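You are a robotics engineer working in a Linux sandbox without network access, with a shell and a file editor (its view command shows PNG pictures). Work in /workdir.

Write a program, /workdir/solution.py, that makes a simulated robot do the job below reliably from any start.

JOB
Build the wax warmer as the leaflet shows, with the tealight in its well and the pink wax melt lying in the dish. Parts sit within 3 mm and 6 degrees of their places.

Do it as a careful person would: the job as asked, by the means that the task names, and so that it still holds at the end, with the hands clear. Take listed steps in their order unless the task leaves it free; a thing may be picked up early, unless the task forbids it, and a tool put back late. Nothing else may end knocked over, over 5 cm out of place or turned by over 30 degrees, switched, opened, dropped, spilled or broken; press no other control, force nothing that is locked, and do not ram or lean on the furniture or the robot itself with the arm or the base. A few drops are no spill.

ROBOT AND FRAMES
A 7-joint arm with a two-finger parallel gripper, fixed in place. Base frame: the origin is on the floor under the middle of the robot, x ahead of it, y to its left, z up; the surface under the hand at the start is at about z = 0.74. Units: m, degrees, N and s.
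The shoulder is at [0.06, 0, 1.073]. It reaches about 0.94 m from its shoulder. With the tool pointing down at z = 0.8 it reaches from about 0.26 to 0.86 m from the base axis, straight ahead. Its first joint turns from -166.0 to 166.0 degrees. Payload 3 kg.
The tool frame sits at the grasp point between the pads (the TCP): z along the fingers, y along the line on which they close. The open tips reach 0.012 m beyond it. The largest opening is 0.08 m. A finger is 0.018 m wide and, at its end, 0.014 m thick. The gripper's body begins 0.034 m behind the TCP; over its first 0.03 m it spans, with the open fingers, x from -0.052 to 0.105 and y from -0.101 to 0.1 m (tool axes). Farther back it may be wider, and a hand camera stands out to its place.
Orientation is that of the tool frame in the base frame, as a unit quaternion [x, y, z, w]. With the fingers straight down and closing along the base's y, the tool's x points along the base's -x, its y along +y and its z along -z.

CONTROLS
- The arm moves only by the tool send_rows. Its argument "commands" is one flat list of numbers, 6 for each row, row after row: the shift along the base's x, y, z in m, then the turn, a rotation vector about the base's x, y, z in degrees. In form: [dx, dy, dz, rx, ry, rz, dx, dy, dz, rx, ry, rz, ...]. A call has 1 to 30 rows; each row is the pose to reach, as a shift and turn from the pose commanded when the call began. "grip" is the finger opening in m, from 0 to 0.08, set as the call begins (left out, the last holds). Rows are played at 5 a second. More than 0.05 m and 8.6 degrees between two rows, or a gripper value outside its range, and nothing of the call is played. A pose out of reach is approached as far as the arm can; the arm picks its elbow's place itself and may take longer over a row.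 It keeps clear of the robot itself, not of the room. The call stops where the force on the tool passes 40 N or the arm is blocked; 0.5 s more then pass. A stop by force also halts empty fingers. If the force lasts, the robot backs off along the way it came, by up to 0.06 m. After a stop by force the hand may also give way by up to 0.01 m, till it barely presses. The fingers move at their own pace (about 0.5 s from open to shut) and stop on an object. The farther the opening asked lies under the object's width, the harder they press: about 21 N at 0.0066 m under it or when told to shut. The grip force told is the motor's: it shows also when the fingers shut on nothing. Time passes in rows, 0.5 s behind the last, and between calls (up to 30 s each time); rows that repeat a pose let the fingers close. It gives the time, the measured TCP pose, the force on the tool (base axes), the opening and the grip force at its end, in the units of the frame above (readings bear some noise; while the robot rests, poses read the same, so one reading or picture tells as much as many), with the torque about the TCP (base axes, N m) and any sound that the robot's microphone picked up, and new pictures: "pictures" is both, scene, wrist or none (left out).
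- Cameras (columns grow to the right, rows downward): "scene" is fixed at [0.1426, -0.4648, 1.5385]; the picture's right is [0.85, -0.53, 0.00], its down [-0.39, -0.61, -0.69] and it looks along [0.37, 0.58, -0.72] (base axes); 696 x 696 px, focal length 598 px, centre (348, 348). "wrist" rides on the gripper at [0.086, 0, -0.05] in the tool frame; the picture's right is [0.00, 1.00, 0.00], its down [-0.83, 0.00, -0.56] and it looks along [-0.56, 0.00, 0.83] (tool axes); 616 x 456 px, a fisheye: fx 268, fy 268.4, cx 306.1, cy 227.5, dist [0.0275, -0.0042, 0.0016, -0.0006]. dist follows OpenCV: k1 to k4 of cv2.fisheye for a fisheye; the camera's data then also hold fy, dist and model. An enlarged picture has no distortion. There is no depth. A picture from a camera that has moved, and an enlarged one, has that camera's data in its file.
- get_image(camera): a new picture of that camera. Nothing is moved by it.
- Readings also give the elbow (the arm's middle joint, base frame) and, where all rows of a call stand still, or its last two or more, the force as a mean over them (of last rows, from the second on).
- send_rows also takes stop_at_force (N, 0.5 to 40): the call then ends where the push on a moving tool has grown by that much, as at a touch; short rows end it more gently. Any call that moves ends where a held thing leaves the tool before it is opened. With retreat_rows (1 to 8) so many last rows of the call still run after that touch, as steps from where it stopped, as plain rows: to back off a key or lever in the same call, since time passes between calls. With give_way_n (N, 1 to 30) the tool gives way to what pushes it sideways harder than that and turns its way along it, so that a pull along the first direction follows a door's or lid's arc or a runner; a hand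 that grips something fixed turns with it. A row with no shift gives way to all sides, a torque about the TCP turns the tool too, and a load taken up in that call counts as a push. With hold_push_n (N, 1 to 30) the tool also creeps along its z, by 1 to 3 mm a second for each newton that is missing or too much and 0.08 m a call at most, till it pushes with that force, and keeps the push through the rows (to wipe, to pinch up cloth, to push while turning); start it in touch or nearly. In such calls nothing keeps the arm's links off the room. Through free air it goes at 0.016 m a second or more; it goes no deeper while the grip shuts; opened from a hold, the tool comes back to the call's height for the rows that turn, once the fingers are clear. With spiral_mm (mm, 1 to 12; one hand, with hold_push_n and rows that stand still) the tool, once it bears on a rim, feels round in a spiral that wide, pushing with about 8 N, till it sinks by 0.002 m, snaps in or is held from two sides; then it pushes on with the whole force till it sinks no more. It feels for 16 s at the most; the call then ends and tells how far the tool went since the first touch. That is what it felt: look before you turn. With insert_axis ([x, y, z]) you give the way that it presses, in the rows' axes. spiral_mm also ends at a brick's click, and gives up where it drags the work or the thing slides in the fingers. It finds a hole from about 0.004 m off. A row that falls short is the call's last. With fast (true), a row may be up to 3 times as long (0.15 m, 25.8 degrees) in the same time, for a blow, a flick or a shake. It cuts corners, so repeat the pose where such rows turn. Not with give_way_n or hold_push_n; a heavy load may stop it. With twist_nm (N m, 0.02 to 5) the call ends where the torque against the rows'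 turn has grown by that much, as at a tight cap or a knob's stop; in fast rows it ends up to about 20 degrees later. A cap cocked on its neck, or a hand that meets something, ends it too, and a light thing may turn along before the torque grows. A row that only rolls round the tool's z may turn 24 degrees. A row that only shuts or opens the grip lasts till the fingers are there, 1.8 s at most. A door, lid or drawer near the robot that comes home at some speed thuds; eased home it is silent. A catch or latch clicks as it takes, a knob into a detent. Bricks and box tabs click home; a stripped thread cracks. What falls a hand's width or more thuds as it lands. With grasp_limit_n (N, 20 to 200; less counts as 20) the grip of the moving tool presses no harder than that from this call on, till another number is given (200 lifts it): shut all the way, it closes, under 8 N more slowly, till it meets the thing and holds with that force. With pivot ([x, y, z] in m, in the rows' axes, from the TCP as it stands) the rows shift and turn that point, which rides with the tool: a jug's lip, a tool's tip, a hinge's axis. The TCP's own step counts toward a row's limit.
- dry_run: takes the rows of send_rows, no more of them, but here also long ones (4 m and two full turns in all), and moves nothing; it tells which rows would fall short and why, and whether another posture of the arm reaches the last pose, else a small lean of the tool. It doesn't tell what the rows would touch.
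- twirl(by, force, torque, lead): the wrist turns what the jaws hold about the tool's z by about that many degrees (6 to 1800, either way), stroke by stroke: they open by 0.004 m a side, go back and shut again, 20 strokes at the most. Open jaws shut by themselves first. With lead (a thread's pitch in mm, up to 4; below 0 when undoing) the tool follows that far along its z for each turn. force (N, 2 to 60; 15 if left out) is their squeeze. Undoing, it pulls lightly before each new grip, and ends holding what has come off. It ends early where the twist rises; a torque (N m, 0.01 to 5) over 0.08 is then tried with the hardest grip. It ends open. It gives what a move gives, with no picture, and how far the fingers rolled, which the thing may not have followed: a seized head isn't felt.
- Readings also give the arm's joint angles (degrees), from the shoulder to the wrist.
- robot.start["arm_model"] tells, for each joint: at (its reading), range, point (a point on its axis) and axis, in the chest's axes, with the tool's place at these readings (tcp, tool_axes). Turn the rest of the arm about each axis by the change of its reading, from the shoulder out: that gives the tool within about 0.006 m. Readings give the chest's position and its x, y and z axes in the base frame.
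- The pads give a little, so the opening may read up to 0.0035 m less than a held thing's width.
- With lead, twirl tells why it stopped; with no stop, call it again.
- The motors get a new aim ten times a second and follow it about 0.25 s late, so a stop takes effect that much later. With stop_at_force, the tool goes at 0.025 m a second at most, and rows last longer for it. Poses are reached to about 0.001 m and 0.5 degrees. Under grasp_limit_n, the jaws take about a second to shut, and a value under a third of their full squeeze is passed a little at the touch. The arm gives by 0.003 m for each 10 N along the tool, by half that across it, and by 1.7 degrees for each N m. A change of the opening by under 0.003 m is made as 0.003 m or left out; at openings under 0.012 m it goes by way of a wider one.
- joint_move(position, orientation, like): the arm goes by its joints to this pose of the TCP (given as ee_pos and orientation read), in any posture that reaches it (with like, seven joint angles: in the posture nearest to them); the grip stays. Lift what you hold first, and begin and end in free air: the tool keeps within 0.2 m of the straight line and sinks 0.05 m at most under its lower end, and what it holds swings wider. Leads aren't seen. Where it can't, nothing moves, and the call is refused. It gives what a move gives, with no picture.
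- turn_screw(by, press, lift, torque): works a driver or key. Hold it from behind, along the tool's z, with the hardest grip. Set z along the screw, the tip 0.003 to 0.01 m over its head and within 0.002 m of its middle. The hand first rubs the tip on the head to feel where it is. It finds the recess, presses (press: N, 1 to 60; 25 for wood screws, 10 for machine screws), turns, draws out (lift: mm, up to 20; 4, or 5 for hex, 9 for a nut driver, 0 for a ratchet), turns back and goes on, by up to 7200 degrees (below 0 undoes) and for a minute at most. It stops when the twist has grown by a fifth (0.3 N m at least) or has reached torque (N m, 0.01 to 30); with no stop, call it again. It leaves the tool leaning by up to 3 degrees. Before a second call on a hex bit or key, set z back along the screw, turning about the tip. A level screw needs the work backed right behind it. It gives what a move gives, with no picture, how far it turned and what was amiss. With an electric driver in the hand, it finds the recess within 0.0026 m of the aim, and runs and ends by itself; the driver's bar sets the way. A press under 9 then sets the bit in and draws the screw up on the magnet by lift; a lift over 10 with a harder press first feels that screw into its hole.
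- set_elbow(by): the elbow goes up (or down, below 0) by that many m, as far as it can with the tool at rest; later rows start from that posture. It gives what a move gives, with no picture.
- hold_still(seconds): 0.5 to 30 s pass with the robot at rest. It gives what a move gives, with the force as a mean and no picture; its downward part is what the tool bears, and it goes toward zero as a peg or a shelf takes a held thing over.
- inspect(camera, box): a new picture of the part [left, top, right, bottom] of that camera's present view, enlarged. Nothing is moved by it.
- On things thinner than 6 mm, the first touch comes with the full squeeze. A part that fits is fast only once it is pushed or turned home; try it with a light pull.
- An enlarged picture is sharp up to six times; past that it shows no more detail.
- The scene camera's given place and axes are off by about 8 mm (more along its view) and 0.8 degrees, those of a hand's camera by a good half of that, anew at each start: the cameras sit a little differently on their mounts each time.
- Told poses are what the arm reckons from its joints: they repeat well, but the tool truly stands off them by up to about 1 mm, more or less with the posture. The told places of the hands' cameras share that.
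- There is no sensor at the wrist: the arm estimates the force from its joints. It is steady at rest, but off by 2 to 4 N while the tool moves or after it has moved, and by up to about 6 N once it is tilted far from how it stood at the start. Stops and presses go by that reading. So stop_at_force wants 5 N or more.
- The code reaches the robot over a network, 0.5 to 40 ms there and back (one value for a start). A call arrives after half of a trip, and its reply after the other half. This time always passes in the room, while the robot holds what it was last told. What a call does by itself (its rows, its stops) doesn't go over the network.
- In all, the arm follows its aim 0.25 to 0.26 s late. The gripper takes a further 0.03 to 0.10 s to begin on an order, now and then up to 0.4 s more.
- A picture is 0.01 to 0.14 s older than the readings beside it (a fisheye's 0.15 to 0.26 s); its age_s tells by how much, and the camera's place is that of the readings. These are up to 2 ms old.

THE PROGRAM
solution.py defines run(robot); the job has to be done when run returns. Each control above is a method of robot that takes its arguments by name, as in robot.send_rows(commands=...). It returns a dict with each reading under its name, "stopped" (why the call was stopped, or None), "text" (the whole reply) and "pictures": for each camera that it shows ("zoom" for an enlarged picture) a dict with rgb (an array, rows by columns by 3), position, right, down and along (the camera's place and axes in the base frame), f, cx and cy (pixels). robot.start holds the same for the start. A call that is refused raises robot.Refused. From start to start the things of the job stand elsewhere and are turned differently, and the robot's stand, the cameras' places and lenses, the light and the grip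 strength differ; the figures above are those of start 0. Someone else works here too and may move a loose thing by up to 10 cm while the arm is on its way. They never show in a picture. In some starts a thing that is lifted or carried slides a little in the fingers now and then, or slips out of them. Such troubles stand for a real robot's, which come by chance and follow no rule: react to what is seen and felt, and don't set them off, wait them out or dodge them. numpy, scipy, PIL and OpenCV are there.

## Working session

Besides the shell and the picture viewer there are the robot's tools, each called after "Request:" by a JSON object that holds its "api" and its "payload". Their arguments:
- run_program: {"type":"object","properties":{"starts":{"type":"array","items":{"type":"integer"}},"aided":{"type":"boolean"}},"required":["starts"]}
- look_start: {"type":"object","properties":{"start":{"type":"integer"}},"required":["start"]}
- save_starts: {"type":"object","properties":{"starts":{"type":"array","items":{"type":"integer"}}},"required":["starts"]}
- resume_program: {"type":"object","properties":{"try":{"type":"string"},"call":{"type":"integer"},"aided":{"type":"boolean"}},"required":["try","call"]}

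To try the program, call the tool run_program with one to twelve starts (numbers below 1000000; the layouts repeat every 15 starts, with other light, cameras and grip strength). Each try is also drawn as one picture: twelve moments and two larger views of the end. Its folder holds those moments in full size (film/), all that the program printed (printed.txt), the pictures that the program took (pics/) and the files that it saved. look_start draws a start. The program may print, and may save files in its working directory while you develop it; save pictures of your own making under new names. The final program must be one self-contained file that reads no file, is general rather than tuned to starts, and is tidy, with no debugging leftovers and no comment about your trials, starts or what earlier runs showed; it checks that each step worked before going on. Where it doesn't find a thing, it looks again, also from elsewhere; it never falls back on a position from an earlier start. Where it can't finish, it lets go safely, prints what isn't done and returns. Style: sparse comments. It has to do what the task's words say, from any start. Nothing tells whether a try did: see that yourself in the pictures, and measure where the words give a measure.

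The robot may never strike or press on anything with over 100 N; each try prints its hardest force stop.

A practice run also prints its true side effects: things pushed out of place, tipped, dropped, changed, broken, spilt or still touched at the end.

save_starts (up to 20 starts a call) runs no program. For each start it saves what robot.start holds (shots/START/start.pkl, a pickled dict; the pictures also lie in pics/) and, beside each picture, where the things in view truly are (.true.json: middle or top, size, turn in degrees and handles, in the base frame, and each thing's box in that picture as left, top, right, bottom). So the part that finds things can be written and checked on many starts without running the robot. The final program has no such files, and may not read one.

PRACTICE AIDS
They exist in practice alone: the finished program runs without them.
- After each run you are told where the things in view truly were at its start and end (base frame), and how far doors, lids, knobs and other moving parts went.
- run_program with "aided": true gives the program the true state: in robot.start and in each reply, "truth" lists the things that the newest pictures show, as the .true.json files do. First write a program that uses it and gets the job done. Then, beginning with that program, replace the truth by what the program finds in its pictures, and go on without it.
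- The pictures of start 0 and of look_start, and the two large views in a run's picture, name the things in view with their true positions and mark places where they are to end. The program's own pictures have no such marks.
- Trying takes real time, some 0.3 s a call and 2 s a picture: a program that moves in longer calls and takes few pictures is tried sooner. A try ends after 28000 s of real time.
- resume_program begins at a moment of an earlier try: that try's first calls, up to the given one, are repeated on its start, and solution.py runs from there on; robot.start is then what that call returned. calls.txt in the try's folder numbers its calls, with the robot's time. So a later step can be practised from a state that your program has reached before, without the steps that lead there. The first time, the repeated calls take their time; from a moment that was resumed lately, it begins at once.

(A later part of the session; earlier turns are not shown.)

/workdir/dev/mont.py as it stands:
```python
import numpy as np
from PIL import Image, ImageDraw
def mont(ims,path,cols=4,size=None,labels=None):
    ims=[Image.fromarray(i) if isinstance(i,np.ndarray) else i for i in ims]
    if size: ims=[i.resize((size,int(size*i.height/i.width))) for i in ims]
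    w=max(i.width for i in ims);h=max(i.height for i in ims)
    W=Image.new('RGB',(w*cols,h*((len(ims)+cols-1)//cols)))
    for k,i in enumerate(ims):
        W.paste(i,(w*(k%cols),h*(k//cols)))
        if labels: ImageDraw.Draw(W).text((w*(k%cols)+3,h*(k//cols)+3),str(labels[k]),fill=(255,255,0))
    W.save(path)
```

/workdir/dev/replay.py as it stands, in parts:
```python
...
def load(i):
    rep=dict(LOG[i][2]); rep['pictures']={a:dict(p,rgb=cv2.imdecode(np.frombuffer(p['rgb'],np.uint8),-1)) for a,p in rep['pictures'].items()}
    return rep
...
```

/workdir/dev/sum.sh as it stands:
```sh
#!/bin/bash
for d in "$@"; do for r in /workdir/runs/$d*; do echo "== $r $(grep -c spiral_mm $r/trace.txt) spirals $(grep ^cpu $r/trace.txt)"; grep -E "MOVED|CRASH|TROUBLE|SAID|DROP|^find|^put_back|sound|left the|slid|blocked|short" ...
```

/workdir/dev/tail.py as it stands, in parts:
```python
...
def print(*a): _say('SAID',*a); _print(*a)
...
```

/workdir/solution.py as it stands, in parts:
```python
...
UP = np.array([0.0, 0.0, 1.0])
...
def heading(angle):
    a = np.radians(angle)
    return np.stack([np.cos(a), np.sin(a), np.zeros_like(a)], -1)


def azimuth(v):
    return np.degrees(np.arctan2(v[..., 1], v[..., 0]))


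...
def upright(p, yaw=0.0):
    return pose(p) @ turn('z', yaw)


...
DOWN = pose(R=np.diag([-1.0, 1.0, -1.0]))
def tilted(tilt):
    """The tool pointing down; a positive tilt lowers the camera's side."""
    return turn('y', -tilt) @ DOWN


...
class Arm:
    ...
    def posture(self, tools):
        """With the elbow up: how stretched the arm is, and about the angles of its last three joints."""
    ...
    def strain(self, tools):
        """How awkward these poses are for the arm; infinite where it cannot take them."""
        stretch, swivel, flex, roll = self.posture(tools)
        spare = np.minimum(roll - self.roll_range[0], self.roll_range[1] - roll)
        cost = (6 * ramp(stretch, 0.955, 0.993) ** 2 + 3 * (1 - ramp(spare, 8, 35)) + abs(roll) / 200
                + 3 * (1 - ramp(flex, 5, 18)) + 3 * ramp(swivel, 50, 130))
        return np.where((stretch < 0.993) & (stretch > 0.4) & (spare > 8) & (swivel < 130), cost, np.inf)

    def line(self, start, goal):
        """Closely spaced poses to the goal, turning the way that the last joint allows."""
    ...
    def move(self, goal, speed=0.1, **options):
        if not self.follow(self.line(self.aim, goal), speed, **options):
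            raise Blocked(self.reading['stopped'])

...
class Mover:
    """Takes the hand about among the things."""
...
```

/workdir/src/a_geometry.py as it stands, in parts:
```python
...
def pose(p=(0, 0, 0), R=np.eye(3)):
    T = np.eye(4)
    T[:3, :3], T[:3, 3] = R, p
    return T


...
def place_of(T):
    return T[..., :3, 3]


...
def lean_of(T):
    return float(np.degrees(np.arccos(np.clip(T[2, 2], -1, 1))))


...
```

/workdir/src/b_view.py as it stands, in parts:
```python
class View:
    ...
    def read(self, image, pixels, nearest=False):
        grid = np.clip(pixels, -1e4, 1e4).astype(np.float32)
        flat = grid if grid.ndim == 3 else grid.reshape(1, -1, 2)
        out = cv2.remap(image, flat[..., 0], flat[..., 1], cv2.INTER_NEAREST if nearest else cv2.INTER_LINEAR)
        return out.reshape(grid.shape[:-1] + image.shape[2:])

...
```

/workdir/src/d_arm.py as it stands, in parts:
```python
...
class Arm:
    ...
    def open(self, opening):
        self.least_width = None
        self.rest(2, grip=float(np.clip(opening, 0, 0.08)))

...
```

Request:
{"api": "run_program", "payload": {"starts": [1,14,15,16,17,18,19,20], "aided": true}}

```text
start 1: the program ran to its end; ended at 305 s after 225 calls; force stops 0; side effects: none; picture: runs/014_start1/film.png
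truly, at the start (base frame, m): warmer foot middle [0.499, 0.612, 0.751], turned -40.0 degrees; brass post middle [0.31, 0.554, 0.788], turned -24.0 degrees; brass post middle [0.351, 0.536, 0.788], turned -24.0 degrees; brass post middle [0.392, 0.517, 0.788], turned -24.0 degrees; tealight middle [0.281, 0.698, 0.748], turned 176.0 degrees; dish ring middle [0.644, 0.466, 0.755], turned 2.0 degrees; wax dish middle [0.766, 0.358, 0.755], turned 133.0 degrees; wax melt middle [0.256, 0.808, 0.748], turned 23.0 degrees; ring rest middle [0.644, 0.466, 0.746], turned -18.0 degrees; post holder middle [0.351, 0.536, 0.751], turned -24.0 degrees
truly, at the end (base frame, m): warmer foot middle [0.5, 0.612, 0.751], turned -40.0 degrees; brass post middle [0.516, 0.569, 0.789], turned -48.0 degrees; brass post middle [0.455, 0.62, 0.789], turned -27.0 degrees; brass post middle [0.53, 0.647, 0.789], turned -84.0 degrees; tealight middle [0.501, 0.611, 0.764], turned 156.0 degrees; dish ring middle [0.5, 0.612, 0.827], turned 80.0 degrees; wax dish middle [0.5, 0.611, 0.836], turned -32.0 degrees; wax melt middle [0.5, 0.611, 0.841], turned 3.0 degrees; post holder middle [0.351, 0.536, 0.751], turned -24.0 degrees; ring rest middle [0.644, 0.466, 0.746], turned -18.0 degrees; leaflet middle [0.779, 0.734, 0.873], turned -43.0 degrees

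start 14: the program ran to its end; ended at 255 s after 196 calls; force stops 0; side effects: none; picture: runs/014_start14/film.png
truly, at the start (base frame, m): warmer foot middle [0.55, 0.093, 0.751], turned 47.0 degrees; brass post middle [0.554, 0.351, 0.788], turned -72.0 degrees; brass post middle [0.568, 0.308, 0.788], turned -72.0 degrees; brass post middle [0.582, 0.266, 0.788], turned -72.0 degrees; tealight middle [0.733, 0.116, 0.748], turned 39.0 degrees; dish ring middle [0.677, -0.133, 0.755], turned -99.0 degrees; wax dish middle [0.837, -0.219, 0.755], turned 2.0 degrees; wax melt middle [0.752, 0.214, 0.748], turned -68.0 degrees; post holder middle [0.568, 0.308, 0.751], turned -72.0 degrees
truly, at the end (base frame, m): warmer foot middle [0.55, 0.093, 0.751], turned 47.0 degrees; brass post middle [0.517, 0.124, 0.789], turned -111.0 degrees; brass post middle [0.539, 0.048, 0.789], turned -122.0 degrees; tealight middle [0.55, 0.093, 0.764], turned 39.0 degrees; dish ring middle [0.55, 0.093, 0.827], turned -74.0 degrees; wax dish middle [0.549, 0.092, 0.836], turned 32.0 degrees; wax melt middle [0.549, 0.092, 0.842], turned -78.0 degrees; post holder middle [0.568, 0.308, 0.751], turned -72.0 degrees; ring rest middle [0.676, -0.133, 0.746], turned -119.0 degrees; leaflet middle [0.924, 0.119, 0.873], turned -91.0 degrees

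start 15: the program ran to its end; ended at 253 s after 195 calls; force stops 0; side effects: none; picture: runs/014_start15/film.png
truly, at the start (base frame, m): warmer foot middle [0.61, 0.127, 0.751], turned -4.0 degrees; brass post middle [0.613, 0.352, 0.788], turned -92.0 degrees; brass post middle [0.612, 0.307, 0.788], turned -92.0 degrees; brass post middle [0.61, 0.263, 0.788], turned -92.0 degrees; tealight middle [0.399, 0.253, 0.748], turned -8.0 degrees; dish ring middle [0.54, -0.023, 0.755], turned -88.0 degrees; wax dish middle [0.624, -0.266, 0.755], turned -76.0 degrees; wax melt middle [0.711, 0.236, 0.748], turned -39.0 degrees; ring rest middle [0.54, -0.022, 0.746], turned -108.0 degrees; leaflet middle [0.867, 0.077, 0.873], turned -93.0 degrees
truly, at the end (base frame, m): warmer foot middle [0.61, 0.127, 0.751], turned -5.0 degrees; brass post middle [0.569, 0.107, 0.789], turned -112.0 degrees; brass post middle [0.614, 0.173, 0.789], turned -52.0 degrees; tealight middle [0.61, 0.127, 0.764], turned -38.0 degrees; dish ring middle [0.61, 0.127, 0.827], turned -125.0 degrees; wax dish middle [0.609, 0.127, 0.836], turned -36.0 degrees; wax melt middle [0.609, 0.126, 0.841], turned -39.0 degrees; ring rest middle [0.535, -0.019, 0.746], turned -111.0 degrees; post holder middle [0.612, 0.307, 0.751], turned -92.0 degrees; leaflet middle [0.867, 0.077, 0.873], turned -93.0 degrees

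start 16: the program ran to its end; ended at 277 s after 209 calls; force stops 0; side effects: none; picture: runs/014_start16/film.png
truly, at the start (base frame, m): warmer foot middle [0.499, 0.612, 0.751], turned -40.0 degrees; brass post middle [0.31, 0.554, 0.788], turned -24.0 degrees; brass post middle [0.351, 0.536, 0.788], turned -24.0 degrees; brass post middle [0.392, 0.517, 0.788], turned -24.0 degrees; tealight middle [0.281, 0.698, 0.748], turned 176.0 degrees; dish ring middle [0.644, 0.466, 0.755], turned 2.0 degrees; wax dish middle [0.766, 0.357, 0.755], turned 133.0 degrees; wax melt middle [0.256, 0.808, 0.748], turned 23.0 degrees; post holder middle [0.351, 0.536, 0.751], turned -24.0 degrees; ring rest middle [0.644, 0.466, 0.746], turned -18.0 degrees
truly, at the end (base frame, m): warmer foot middle [0.5, 0.612, 0.751], turned -40.0 degrees; brass post middle [0.515, 0.569, 0.789], turned 26.0 degrees; brass post middle [0.454, 0.62, 0.789], turned 5.0 degrees; brass post middle [0.529, 0.647, 0.789], turned -84.0 degrees; tealight middle [0.5, 0.612, 0.764], turned 156.0 degrees; dish ring middle [0.5, 0.612, 0.827], turned 80.0 degrees; wax dish middle [0.5, 0.611, 0.836], turned 162.0 degrees; wax melt middle [0.5, 0.612, 0.841], turned 4.0 degrees; post holder middle [0.351, 0.535, 0.751], turned -24.0 degrees; ring rest middle [0.644, 0.466, 0.746], turned -18.0 degrees; leaflet middle [0.78, 0.734, 0.873], turned -43.0 degrees

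start 17: the program ran to its end; ended at 276 s after 210 calls; force stops 0; side effects: none; picture: runs/014_start17/film.png
truly, at the start (base frame, m): warmer foot middle [0.319, 0.53, 0.751], turned -140.0 degrees; brass post middle [0.271, 0.796, 0.788], turned -50.0 degrees; brass post middle [0.3, 0.762, 0.788], turned -50.0 degrees; brass post middle [0.328, 0.727, 0.788], turned -50.0 degrees; tealight middle [0.184, 0.727, 0.748], turned 137.0 degrees; dish ring middle [0.5, 0.429, 0.755], turned -24.0 degrees; wax dish middle [0.625, 0.303, 0.755], turned -50.0 degrees; wax melt middle [0.382, 0.662, 0.748], turned -135.0 degrees; ring rest middle [0.5, 0.429, 0.746], turned -44.0 degrees
truly, at the end (base frame, m): warmer foot middle [0.319, 0.53, 0.751], turned -140.0 degrees; brass post middle [0.273, 0.522, 0.789], turned -99.0 degrees; brass post middle [0.348, 0.494, 0.789], turned -71.0 degrees; brass post middle [0.335, 0.573, 0.789], turned -70.0 degrees; dish ring middle [0.319, 0.529, 0.827], turned -20.0 degrees; wax dish middle [0.318, 0.528, 0.835], turned -10.0 degrees; wax melt middle [0.319, 0.529, 0.841], turned -176.0 degrees; ring rest middle [0.5, 0.428, 0.746], turned -44.0 degrees; post holder middle [0.3, 0.761, 0.751], turned -51.0 degrees; leaflet middle [0.604, 0.793, 0.873], turned -43.0 degrees

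start 18: the program ran to its end; ended at 272 s after 184 calls; force stops 0; side effects: none; picture: runs/014_start18/film.png
truly, at the start (base frame, m): warmer foot middle [0.566, 0.191, 0.751], turned 132.0 degrees; brass post middle [0.527, 0.426, 0.788], turned -123.0 degrees; brass post middle [0.503, 0.389, 0.788], turned -123.0 degrees; brass post middle [0.478, 0.351, 0.788], turned -123.0 degrees; tealight middle [0.681, 0.488, 0.748], turned -67.0 degrees; dish ring middle [0.609, -0.002, 0.755], turned -74.0 degrees; wax dish middle [0.58, -0.191, 0.755], turned 6.0 degrees; wax melt middle [0.651, 0.32, 0.748], turned 22.0 degrees; ring rest middle [0.609, -0.002, 0.746], turned -94.0 degrees
truly, at the end (base frame, m): warmer foot middle [0.566, 0.191, 0.751], turned 132.0 degrees; brass post middle [0.527, 0.426, 0.788], turned -123.0 degrees; brass post middle [0.502, 0.389, 0.788], turned -132.0 degrees; brass post middle [0.61, 0.177, 0.789], turned -143.0 degrees; tealight middle [0.566, 0.19, 0.764], turned -16.0 degrees; dish ring middle [0.609, -0.002, 0.755], turned -74.0 degrees; wax dish middle [0.58, -0.191, 0.755], turned 6.0 degrees; wax melt middle [0.651, 0.32, 0.748], turned 22.0 degrees; post holder middle [0.502, 0.389, 0.751], turned -123.0 degrees
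Stopped: the post cannot be reached. Not set in: post2, post3, ring, dish, melt.

start 19: the program ran to its end; ended at 257 s after 201 calls; force stops 0; side effects: none; picture: runs/014_start19/film.png
truly, at the start (base frame, m): warmer foot middle [0.558, 0.088, 0.751], turned -4.0 degrees; brass post middle [0.685, 0.293, 0.788], turned -81.0 degrees; brass post middle [0.692, 0.248, 0.788], turned -81.0 degrees; brass post middle [0.699, 0.204, 0.788], turned -81.0 degrees; tealight middle [0.699, 0.014, 0.748], turned 11.0 degrees; dish ring middle [0.52, -0.07, 0.755], turned -74.0 degrees; wax dish middle [0.609, -0.322, 0.755], turned 98.0 degrees; wax melt middle [0.511, 0.232, 0.748], turned -165.0 degrees; ring rest middle [0.52, -0.07, 0.746], turned -94.0 degrees
truly, at the end (base frame, m): warmer foot middle [0.558, 0.088, 0.751], turned -4.0 degrees; brass post middle [0.516, 0.068, 0.789], turned -90.0 degrees; brass post middle [0.561, 0.134, 0.789], turned -50.0 degrees; tealight middle [0.557, 0.088, 0.764], turned 21.0 degrees; dish ring middle [0.557, 0.088, 0.827], turned -124.0 degrees; wax dish middle [0.556, 0.088, 0.835], turned 152.0 degrees; wax melt middle [0.556, 0.088, 0.841], turned -126.0 degrees; ring rest middle [0.516, -0.069, 0.746], turned -96.0 degrees; post holder middle [0.692, 0.248, 0.751], turned -81.0 degrees; leaflet middle [0.897, 0.02, 0.873], turned -93.0 degrees

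start 20: the program ran to its end; ended at 265 s after 202 calls; force stops 0; side effects: none; picture: runs/014_start20/film.png
truly, at the start (base frame, m): warmer foot middle [0.388, 0.668, 0.751], turned -151.0 degrees; brass post middle [0.168, 0.755, 0.788], turned -30.0 degrees; brass post middle [0.207, 0.732, 0.788], turned -30.0 degrees; brass post middle [0.246, 0.709, 0.788], turned -30.0 degrees; tealight middle [0.327, 0.822, 0.748], turned -170.0 degrees; dish ring middle [0.453, 0.476, 0.755], turned -3.0 degrees; wax dish middle [0.564, 0.293, 0.755], turned -102.0 degrees; wax melt middle [0.27, 0.549, 0.748], turned -54.0 degrees
truly, at the end (base frame, m): warmer foot middle [0.388, 0.668, 0.751], turned -151.0 degrees; brass post middle [0.411, 0.628, 0.789], turned 9.0 degrees; brass post middle [0.342, 0.669, 0.789], turned -71.0 degrees; brass post middle [0.412, 0.708, 0.789], turned -71.0 degrees; tealight middle [0.389, 0.668, 0.764], turned 110.0 degrees; dish ring middle [0.389, 0.668, 0.827], turned 89.0 degrees; wax dish middle [0.389, 0.667, 0.835], turned -52.0 degrees; wax melt middle [0.39, 0.668, 0.841], turned -54.0 degrees; leaflet middle [0.523, 0.906, 0.873], turned -56.0 degrees; post holder middle [0.207, 0.732, 0.751], turned -30.0 degrees; ring rest middle [0.451, 0.473, 0.746], turned -24.0 degrees
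```

```bash
cd /workdir && dev/sum.sh 014 | uniq | head -70; awk '/^pick post2/{f=1} f' runs/014_start18/trace.txt | head -42 | cut -c1-200
```

```text
== /workdir/runs/014_start1 0 spirals cpu 21 calls 226
TROUBLE Missed the post did not go in
  #169 t231 rows19  [589.  509.5 886. ] F [-1.   0.  -0.1] w0.0 stopped in row 14: the held thing left the tool
TROUBLE Dropped it slipped out of the fingers
find dish
  MOVED wax dish [0.766, 0.358, 0.755] [0.541, 0.497, 0.755] 133.0 -101.0 0
== /workdir/runs/014_start14 0 spirals cpu 18 calls 197
== /workdir/runs/014_start15 0 spirals cpu 19 calls 196
== /workdir/runs/014_start16 0 spirals cpu 19 calls 210
TROUBLE Missed the post did not go in
== /workdir/runs/014_start17 0 spirals cpu 19 calls 211
TROUBLE Missed the post did not go in
== /workdir/runs/014_start18 0 spirals cpu 23 calls 185
  #79 t112 rows15  [503.9 386.2 901.5] F [-0.7 -0.7 -1.1] w0.0 stopped in row 4: the held thing left the tool
TROUBLE Dropped it slipped out of the fingers
find post2
TROUBLE Trouble the post cannot be reached
find post2
TROUBLE Trouble the post cannot be reached
find post2
TROUBLE Trouble the post cannot be reached
find post2
TROUBLE Trouble the post cannot be reached
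find post2
TROUBLE Trouble the post cannot be reached
find post2
TROUBLE Trouble the post cannot be reached
find post2
TROUBLE Trouble the post cannot be reached
find post2
TROUBLE Trouble the post cannot be reached
find post2
TROUBLE Trouble the post cannot be reached
SAID Stopped: the post cannot be reached. Not set in: post2, post3, ring, dish, melt.
== /workdir/runs/014_start19 0 spirals cpu 20 calls 202
== /workdir/runs/014_start20 0 spirals cpu 20 calls 203
find melt
pick post2
  #70 t100 rows2 {'grip': 0.034} [610.6 177.  876.6] F [-0.2  0.4 -0.5] w34.0 
  #71 t102 rows10  [503.3 388.9 888.1] F [-0.2 -0.2 -0.2] w34.0 
    fit52 @72 fit holder zoom q1.00 e1.00 n118 [503.2 388.7 739.8] lean 0.0 yaw 57 d[ 0.  -0.1 -0.1] ERR[ 1.2 -0.3 -0.2] tilt0
  #73 t104 rows6  [502.9 389.  850.7] F [0.1 0.  0.1] w34.0 
    fit53 @74 fit holder zoom q1.00 e1.00 n118 [503.1 388.9 739.9] lean 0.1 yaw 57 d[-0.1  0.1  0. ] ERR[ 1.1 -0.1 -0.1] tilt0
  #75 t105 rows3  [502.9 389.  850.7] F [0.2 0.  0.1] w34.0 
  #76 t108 rows7 {'stop_at_force': 7.0} [503.5 388.9 807.7] F [-0.7  0.6 -0.9] w34.0 
  #77 t109 rows4 {'grip': 0.0} [503.5 388.9 807.7] F [-0.7  0.6 -0.9] w11.5 
  #78 t111 rows8  [502.7 389.  832.2] F [ 0.5 -1.3 -1.5] w12.0 
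line_up post2
  #79 t112 rows15  [503.9 386.2 901.5] F [-0.7 -0.7 -1.1] w0.0 stopped in row 4: the held thing left the tool
TROUBLE Dropped it slipped out of the fingers
recover post2
  #80 t114 rows2 {'grip': 0.03} [503.9 386.3 901.6] F [-0.1 -1.2 -0.7] w30.0 
  #81 t116 rows9  [504.3 386.4 941.5] F [-0.1  0.  -0.7] w30.0 
find post2
examine post2
  #82 t117 rows3  [504.3 386.1 922.2] F [ 0.4  0.1 -1.1] w30.0 
  #84 t121 rows18  [504.3 386.6 922.3] F [ 0.3  0.5 -0.1] w30.0 
    joint fit58 0.56 [502.3 389.1 824.8] lean 179.5 yaw -151 brass post ERR[ 0.7  0.1 -5.7] tilt0
    examined True [502.3 389.1 824.8] lean 179.5 yaw -151
pick post2
  #86 t123 rows2 {'grip': 0.034} [504.4 386.6 922.3] F [0.3 0.5 0. ] w34.0 
TROUBLE Trouble the post cannot be reached
recover post2
  #87 t124 rows2 {'grip': 0.038000000000000006} [504.3 386.6 922.3] F [0.2 0.5 0. ] w37.9 
  #88 t126 rows9  [503.7 386.7 962.5] F [-0.4 -0.2 -0.7] w37.9 
find post2
examine post2
  #89 t127 rows3  [502.6 389.3 921.9] F [-0.7 -0.5 -0.2] w37.9 
  #91 t132 rows18  [502.9 388.8 922.1] F [ 0.4 -0.1 -0.4] w37.9 
    joint fit60 0.37 [503.6 387.4 827.9] lean 177.8 yaw -151 brass post ERR[ 1.1  0.  -2.5] tilt0
    joint fit64 0.36 [503.7 387.5 828. ] lean 177.8 yaw -102 brass post ERR[ 1.1 -0.  -2.4] tilt0
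    examined False 
survey
  #94 t135 rows10  [ 414.2  176.1 1030.3] F [ 0.   0.7 -0.1] w37.9 
  #96 t137 rows9  [ 448.1  -38.9 1030.1] F [-0.7 -1.2  0.1] w37.9 
  #98 t140 rows9  [ 377.1 -245.2 1030.2] F [-0.6 -0.6 -0.7] w37.9 
examine post2
  #100 t144 rows19  [515.6 353.2 885.5] F [-0.3 -0.5 -0.2] w37.9 
  #102 t148 rows18  [515.4 353.1 885.9] F [-0.1 -0.2 -0.6] w37.9 
```

```bash
cd /workdir && for s in 1 16 17; do echo == $s; grep -B12 "TROUBLE Missed" runs/014_start$s/trace.txt | cut -c1-200|grep -v "#.*rows2 "; done; grep -B6 -A6 "^find melt" runs/014_start20/trace.txt | cut -c1-200; python3 - <<'P'
exec(open('/workdir/dev/lib.py').read())
np.set_printoptions(precision=2)
import glob,os
for d in sorted(glob.glob('/workdir/runs/014*')):
    LOG,F=pickle.load(open(d+'/log.pkl','rb')); TT=lambda c: pose(LOG[c][2]['ee_pos'],Rotation.from_quat(LOG[c][2]['orientation']).as_matrix())
    for i,f in enumerate(F):
        if f['who']=='measure_post_end' and f['name']=='post':
            c=f['call']; m=F[i+1]; t0=TT(c-3); g=inv(t0)@f['T']; h=place_of(m['T'])
            out=[]
            for j in range(c+1,c+4):
                if LOG[j][0]=='send_rows' and 'grip' not in LOG[j][1]: T=TT(j)@g; out.append(t0[:3,:3].T@(place_of(T)-h)*1e3)
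            print(d[18:],c,'q%.2f %.2f'%(f['q'],m['q']),'lean %.1f'%lean_of(TT(c+2)@g),*out, 'r%.2f'%norm(h[:2]))
P
```

```text
== 1
    fit77 @105 fit foot zoom q0.90 e0.93 n128 [500.3 611.4 740.1] lean 0.0 yaw 50 d[ 0.1 -0.   0.1] ERR[ 1.3 -0.6  0.1] tilt0 x5
    fit82 @106 measure_load post wide q1.00 e1.00 n120 [515.6 569.  791.9] lean 0.3 yaw -174 inhand d[-0.9  0.1 -0.2] r[ 0.  -0.1 -0.4] ERR[ 0.7  0.9 -0.6] tilt0 TRUE[-0.1  1.  -0.8]
  #107 t149 rows3  [516.1 568.1 853.8] F [ 0.3 -0.1  0.4] w11.7 
  #108 t150 rows5 {'stop_at_force': 7.0} [516.4 568.  831.9] F [-0.7  0.6  0.6] w11.7 
    fit83 @110 fit foot zoom q0.92 e0.95 n78 [500.2 611.5 740.1] lean 0.1 yaw 50 d[-0.1  0.1 -0. ] ERR[ 1.2 -0.5  0.1] tilt0 x5
    fit88 @111 measure_load post wide q0.99 e1.00 n119 [515.8 568.7 770. ] lean 0.3 yaw -174 inhand d[-0.9  0.2 -0. ] r[-0.  -0.  -0.4] ERR[-0.1  0.7 -0.5] tilt0 TRUE[-0.2  0.3 -0.5]
    fit89 @112 measure_post_end post zoom q0.94 e0.96 n93 [515.7 568.7 770. ] lean 0.9 yaw -174 d[-0.4  0.7  0. ] ERR[ 0.1  0.1 -0.5] tilt0
    fit90 @112 measure_post_end foot zoom q1.00 e1.00 n60 [516.  568.1 762.1] lean 0.0 yaw 0 d[ 0.  -0.2 -0. ] ERR[ 17.  -43.9  22.1] tilt0
  #113 t153 rows3  [516.7 568.1 828. ] F [-0.5  0.8  0.4] w11.7 
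  #114 t156 rows18 {'stop_at_force': 7.0} [516.4 568.  823.6] F [-0.8  0.4  2. ] w11.7 stopped in row 16: force
  #115 t159 rows17 {'stop_at_force': 12} [516.8 568.6 823.6] F [-1.   0.3  2.2] w11.7 stopped in row 8: force
TROUBLE Missed the post did not go in
== 16
    fit56 @81 measure_load post wide q0.95 e0.98 n101 [455.4 620.7 791.7] lean 0.2 yaw 156 inhand d[-0.8  0.3  0.3] r[-0.1 -0.   0.1] ERR[ 1.3  0.8 -0.8] tilt0 TRUE[ 0.7  0.1 -0.5]
  #82 t118 rows3  [454.7 620.2 854.2] F [0.6 0.8 0.8] w12.0 
  #83 t119 rows5 {'stop_at_force': 7.0} [454.4 620.3 831.7] F [-2.5  1.7 -0.3] w12.0 
    fit57 @85 fit foot zoom q1.00 e1.00 n84 [499.6 612.5 739.9] lean 0.1 yaw 50 d[-0.3  0.3  0.1] ERR[ 0.5  0.5 -0.1] tilt0
    fit58 @86 measure_load post wide q0.96 e0.88 n111 [456.1 621.6 767.8] lean 1.2 yaw 156 inhand d[-1.9  0.7  2.4] r[-0.2 -1.1  0.2] ERR[ 1.2  1.2 -2.7] tilt0 TRUE[ 0.6 -0.  -0.3] x4
    fit62 @87 measure_post_end post zoom q1.00 e1.00 n104 [455.9 621.6 767.8] lean 1.1 yaw 156 d[-0.2 -0.1 -0. ] ERR[ 1.2  1.2 -2.7] tilt0
    fit63 @87 measure_post_end foot zoom q0.98 e0.98 n58 [454.2 620.4 761.9] lean 0.0 yaw 0 d[-0.  -0.1 -0. ] ERR[-44.8   8.4  21.9] tilt0
  #88 t122 rows3  [454.  619.6 830.5] F [-2.6  2.5 -1.2] w12.0 
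  #89 t126 rows18 {'stop_at_force': 7.0} [454.2 619.6 823.7] F [-1.1 -0.2  4.3] w12.0 
  #90 t127 rows8 {'stop_at_force': 7.0} [454.2 619.7 823.6] F [-1.9  2.9  1.3] w12.0 stopped in row 4: force
  #91 t129 rows15 {'stop_at_force': 12} [454.4 620.  823.6] F [-2.9  1.9  2. ] w12.0 stopped in row 8: force
TROUBLE Missed the post did not go in
== 17
    fit62 @80 fit foot zoom q0.96 e0.98 n111 [319.1 529.3 740. ] lean 0.0 yaw -50 d[-0.2  0.1 -0. ] ERR[ 0.1 -0.7  0. ] tilt0
    fit63 @81 measure_load post wide q0.86 e0.94 n105 [348.7 495.1 791.9] lean 1.1 yaw 139 inhand d[-1.8  0.1  0.4] r[ 0.1 -1.2  0.6] ERR[ 0.6  0.2 -0.6] tilt0 TRUE[-0.7  0.8 -0.2]
  #82 t115 rows3  [348.9 493.4 855.8] F [-1.7  2.3 -1.1] w12.0 
  #83 t117 rows5 {'stop_at_force': 7.0} [348.7 493.8 833.4] F [-1.   1.6 -1.6] w12.0 
    fit64 @85 fit foot zoom q0.95 e0.95 n90 [319.5 529.3 740.1] lean 0.0 yaw -50 d[0.5 0.  0. ] ERR[ 0.6 -0.7  0.1] tilt0
    fit65 @86 measure_load post wide q0.94 e0.95 n116 [348.9 495.6 770. ] lean 1.4 yaw 140 inhand d[-2.  -0.3  0. ] r[ 0.2 -1.5 -0.6] ERR[ 0.8 -0.4 -0.5] tilt0 TRUE[-1.4  0.6 -0.5]
    fit66 @87 measure_post_end post zoom q1.00 e1.00 n98 [348.7 495.6 770. ] lean 1.3 yaw 140 d[-0.2 -0.1 -0. ] ERR[ 0.7 -0.4 -0.5] tilt0
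    fit67 @87 measure_post_end foot zoom q0.99 e0.99 n69 [349.  493.9 762.1] lean 0.0 yaw 0 d[ 0. -0. -0.] ERR[ 30.  -36.1  22.1] tilt0
  #88 t119 rows3  [349.4 493.2 829.5] F [-0.9  1.1 -1.4] w12.0 
  #89 t123 rows18 {'stop_at_force': 7.0} [349.4 493.2 825.5] F [-1.   0.8  0.5] w12.0 stopped in row 16: force
  #90 t125 rows18 {'stop_at_force': 12} [349.5 493.5 825.4] F [-1.4  1.1  0.8] w12.0 stopped in row 7: force
TROUBLE Missed the post did not go in
confirm dish
    fit203 @193 fit ring zoom q0.91 e0.91 n64 [389.4 667.8 824. ] lean 0.4 yaw 59 d[-0.   0.1  0.1] ERR[ 0.4 -0.2 -0. ] tilt0 x5
    fit208 @194 confirm dish zoom q0.98 e0.98 n204 [389.7 666.9 820.5] lean 0.1 yaw 59 d[ 0.3 -1.  -0.5] ERR[ 0.7 -0.1 -0. ] tilt0
confirm melt
    fit209 @195 fit dish zoom q0.97 e0.96 n202 [389.8 666.9 820.5] lean 0.0 yaw 60 d[ 0.3 -0.9 -0.5] ERR[ 0.8 -0.1 -0. ] tilt0
    fit210 @196 confirm melt zoom q0.91 e0.93 n117 [390.8 669.1 832.2] lean 0.1 yaw 54 d[1.  2.2 0.2] ERR[ 0.8  1.1 -0.3] tilt0
find melt
examine melt
  #197 t257 rows6  [391.3 668.8 980.7] F [-0.4 -0.8  0.8] w37.1 
  #199 t261 rows18  [390.6 668.8 980.4] F [ 0.3 -2.5  0. ] w37.1 
    joint fit211 0.80 [390.4 670.2 831.9] lean 8.6 yaw 54 wax melt ERR[ 0.3  0.9 -0.7] tilt0
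    joint fit213 0.84 [390.6 669.  833. ] lean 2.5 yaw 0 wax melt ERR[0.7 0.7 0.5] tilt0
    joint fit215 0.85 [390.6 669.1 832.9] lean 2.5 yaw -1 wax melt ERR[0.7 0.7 0.4] tilt0
start1 62 q1.00 0.98 lean 0.3 [-0.6  -0.34 -3.96] [ 0.7  -0.06  5.04] [ 2.08 -0.03 14.85] r0.84
start1 87 q1.00 0.98 lean 0.2 [-0.43 -0.48 -4.12] [-0.55  0.05  5.18] [-1.13  0.58 15.18] r0.77
start1 112 q0.94 1.00 lean 0.3 [ 0.1  -0.35 -3.89] [0.2  0.04 0.51] [-0.28 -0.5   0.51] r0.77
start1 125 q1.00 0.96 lean 0.2 [-0.29 -0.5  -4.03] [-0.59  0.22  4.87] [-0.82  0.44 15.17] r0.77
start14 62 q1.00 0.98 lean 0.2 [-0.21 -0.07 -3.99] [-0.65 -0.03  5.21] [-0.64 -0.37 14.91] r0.60
start14 87 q1.00 0.98 lean 0.3 [-0.3   0.1  -3.66] [-0.55  0.34  5.34] [-0.75  0.29 15.34] r0.54
start14 112 q1.00 1.00 lean 0.3 [-0.1  -0.22 -3.86] [-0.72  0.17  4.63] [-0.82  0.23 15.03] r0.53
start15 62 q1.00 1.00 lean 0.1 [-0.46  0.02 -4.44] [-0.81  0.19  5.66] [-0.98 -0.06 15.56] r0.66
start15 87 q1.00 1.00 lean 0.3 [-0.04 -0.37 -4.19] [-0.1  -0.07  4.81] [-0.2   0.17 14.82] r0.64
start15 112 q1.00 1.00 lean 0.4 [ 0.19  0.14 -3.96] [-1.29  0.02  5.14] [-0.85 -0.37 15.74] r0.58
start16 62 q1.00 0.99 lean 0.3 [-0.93  0.19 -3.89] [0.02 0.15 4.47] [ 2.13 -0.   14.56] r0.84
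start16 87 q1.00 0.98 lean 0.1 [-0.07 -0.17 -4.3 ] [-0.11 -0.21  2.5 ] [-0.16 -0.12  2.6 ] r0.77
start16 101 q0.99 0.94 lean 0.2 [ 0.27  0.46 -3.9 ] [-0.38  0.12  5.39] [-0.96  0.02 14.29] r0.77
start16 126 q1.00 0.98 lean 0.3 [-0.38 -0.53 -3.99] [-0.85 -0.12  5.01] [-0.86 -0.25 15.61] r0.77
start17 62 q1.00 1.00 lean 0.4 [ 0.3   0.05 -4.5 ] [-0.87 -0.19  4.5 ] [-0.47 -0.1  14.9 ] r0.66
start17 87 q1.00 0.99 lean 0.1 [-0.39 -0.53 -4.02] [ 0.38 -0.43 -0.09] [ 0.03 -0.64  0.07] r0.60
start17 100 q1.00 1.00 lean 0.2 [-0.44  0.09 -3.77] [-0.16 -0.03  4.68] [ 1.89 -0.27 14.79] r0.60
start17 125 q1.00 0.98 lean 0.7 [-1.67 -0.06 -3.69] [-0.11  0.    4.66] [ 3.99 -0.16 14.67] r0.59
start18 62 q1.00 1.00 lean 0.2 [ 0.4   0.7  -3.72] [-0.55 -0.    4.19] [-0.54  0.09 14.89] r0.64
start19 62 q1.00 0.98 lean 0.1 [ 0.03  0.12 -4.27] [-0.54 -0.18  4.93] [-0.53 -0.19 15.03] r0.60
start19 87 q1.00 1.00 lean 0.1 [-0.53  0.08 -3.67] [-0.51  0.18  4.83] [-0.51  0.18 15.03] r0.58
start19 112 q1.00 1.00 lean 0.3 [-0.35  0.34 -4.01] [-0.66 -0.36  4.59] [-0.82  0.03 15.19] r0.52
start20 64 q1.00 0.98 lean 0.3 [-0.63 -0.4  -3.69] [-0.12 -0.19  4.42] [ 2.05 -0.5  15.12] r0.82
start20 89 q1.00 1.00 lean 0.3 [ 0.14 -0.18 -3.84] [-0.81 -0.11  5.06] [-0.69 -0.14 15.26] r0.75
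start20 114 q1.00 1.00 lean 0.4 [ 0.21 -0.83 -3.84] [-0.45 -0.13  4.66] [-0.34 -0.35 15.06] r0.75
```

```bash
cd /workdir && cat src/*.py > solution.py && cat >> solution.py <<'P'

def run(robot):
    np.set_printoptions(precision=0,suppress=True,linewidth=200)
    m=Mover(robot); arm=m.arm; print(np.array(robot.start['arm_model']['range']).ravel())
    az=azimuth(place_of(arm.tool))
    home=upright(heading(az)*.5+UP*1.0,az)@DOWN
    arm.move(home,.2); print('home',np.array(arm.reading['joint angles']))
    for r in (.45,.6,.75):
        T=np.array([upright(heading(az)*r+UP*.80,az+a)@tilted(-70) for a in range(-180,180,30)])
        st=arm.strain(T); P=arm.posture(T); line=[]
        for t,s,a,*p in zip(T,st,range(-180,180,30),*P):
            L=arm.line(home,t)[3::4]; L=np.concatenate([L[::max(1,len(L)//12)],t[None]])
            tv=Rotation.from_matrix(L[:,:3,:3]@home[:3,:3].T).as_rotvec(degrees=True)
            rep=robot.dry_run(commands=[float(v) for v in np.c_[place_of(L)-place_of(home),tv].ravel()])
            print('r',r,'a',a,'strain %.1f'%s,'str %.2f sw %.0f fl %.0f roll %.0f'%tuple(p),rep['text'].replace('\n',' ')[:75])
P
```

```text
(no output)
```

Request:
{"api": "run_program", "payload": {"starts": [0], "aided": true}}

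```text
start 0: the program ran to its end; ended at 3 s after 37 calls; force stops 0; side effects: none; picture: runs/015_start0/film.png
truly, at the start (base frame, m): warmer foot middle [0.61, 0.127, 0.751], turned -4.0 degrees; brass post middle [0.613, 0.352, 0.788], turned -92.0 degrees; brass post middle [0.612, 0.307, 0.788], turned -92.0 degrees; brass post middle [0.61, 0.263, 0.788], turned -92.0 degrees; tealight middle [0.399, 0.253, 0.748], turned -8.0 degrees; dish ring middle [0.54, -0.023, 0.755], turned -88.0 degrees; wax dish middle [0.624, -0.266, 0.755], turned -76.0 degrees; wax melt middle [0.711, 0.236, 0.748], turned -39.0 degrees; post holder middle [0.612, 0.307, 0.751], turned -92.0 degrees
truly, at the end (base frame, m): warmer foot middle [0.61, 0.127, 0.751], turned -4.0 degrees; brass post middle [0.613, 0.352, 0.788], turned -92.0 degrees; brass post middle [0.612, 0.307, 0.788], turned -92.0 degrees; brass post middle [0.61, 0.263, 0.788], turned -92.0 degrees; tealight middle [0.399, 0.253, 0.748], turned -8.0 degrees; dish ring middle [0.54, -0.023, 0.755], turned -88.0 degrees; wax dish middle [0.624, -0.266, 0.755], turned -76.0 degrees; wax melt middle [0.711, 0.236, 0.748], turned -39.0 degrees; post holder middle [0.612, 0.307, 0.751], turned -92.0 degrees
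 92 roll -16 every row is in reach
r 0.45 a 90 strain 0.3 str 0.64 sw 57 fl 79 roll -16 every row is in reach
r 0.45 a 120 strain 1.4 str 0.53 sw 87 fl 70 roll -11 every row is in reach
r 0.45 a 150 strain 2.8 str 0.44 sw 124 fl 69 roll -2 every row is in reach
r 0.6 a -180 strain inf str 0.58 sw 173 fl 56 roll -2 would fall short: row 14, 15, 16 (row 14: joint 5 at its end (1 is at the s
r 0.6 a -150 strain inf str 0.60 sw 143 fl 58 roll 10 every row is in reach
r 0.6 a -120 strain 2.0 str 0.66 sw 102 fl 65 roll 21 every row is in reach
r 0.6 a -90 strain 0.9 str 0.76 sw 69 fl 78 roll 28 every row is in reach
r 0.6 a -60 strain 0.1 str 0.88 sw 46 fl 98 roll 30 every row is in reach
r 0.6 a -30 strain 2.5 str 0.98 sw 27 fl 122 roll 24 every row is in reach
r 0.6 a 0 strain inf str 1.03 sw 4 fl 138 roll 4 would fall short: row 6 (row 6: the arm is stretched; short by 0.012 m and 
r 0.6 a 30 strain inf str 1.00 sw 23 fl 134 roll -22 every row is in reach
r 0.6 a 60 strain 0.1 str 0.92 sw 39 fl 105 roll -29 every row is in reach
r 0.6 a 90 strain 0.6 str 0.80 sw 61 fl 84 roll -29 every row is in reach
r 0.6 a 120 strain 1.6 str 0.69 sw 90 fl 68 roll -24 every row is in reach
r 0.6 a 150 strain 3.0 str 0.61 sw 129 fl 59 roll -13 every row is in reach
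r 0.75 a -180 strain inf str 0.78 sw 174 fl 39 roll -4 would fall short: row 15, 16 (row 15: joint 5 at its end (1 is at the shoul
r 0.75 a -150 strain inf str 0.79 sw 137 fl 45 roll 22 every row is in reach
r 0.75 a -120 strain 1.9 str 0.84 sw 97 fl 61 roll 37 every row is in reach
r 0.75 a -90 strain 0.9 str 0.94 sw 68 fl 84 roll 47 every row is in reach
r 0.75 a -60 strain inf str 1.07 sw 52 fl 115 roll 50 would fall short: row 8, 9 (row 8: the arm is stretched; short by 0.029 m a
r 0.75 a -30 strain inf str 1.18 sw 32 fl 132 roll 32 would fall short: row 7, 8, 9 (row 7: the arm is stretched; short by 0.041 
r 0.75 a 0 strain inf str 1.23 sw 4 fl 140 roll 4 would fall short: row 6, 7, 8, 9 (row 6: the arm is stretched; short by 0.0
r 0.75 a 30 strain inf str 1.20 sw 26 fl 135 roll -26 would fall short: row 6, 7, 8, 9 (row 6: the arm is stretched; short by 0.0
r 0.75 a 60 strain inf str 1.10 sw 48 fl 120 roll -47 would fall short: row 7, 8, 9 (row 7: the arm is stretched; short by 0.007 
r 0.75 a 90 strain 1.8 str 0.97 sw 63 fl 92 roll -49 every row is in reach
r 0.75 a 120 strain 1.6 str 0.86 sw 88 fl 66 roll -40 every row is in reach
r 0.75 a 150 strain 3.0 str 0.79 sw 126 fl 48 roll -27 every row is in reach
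```

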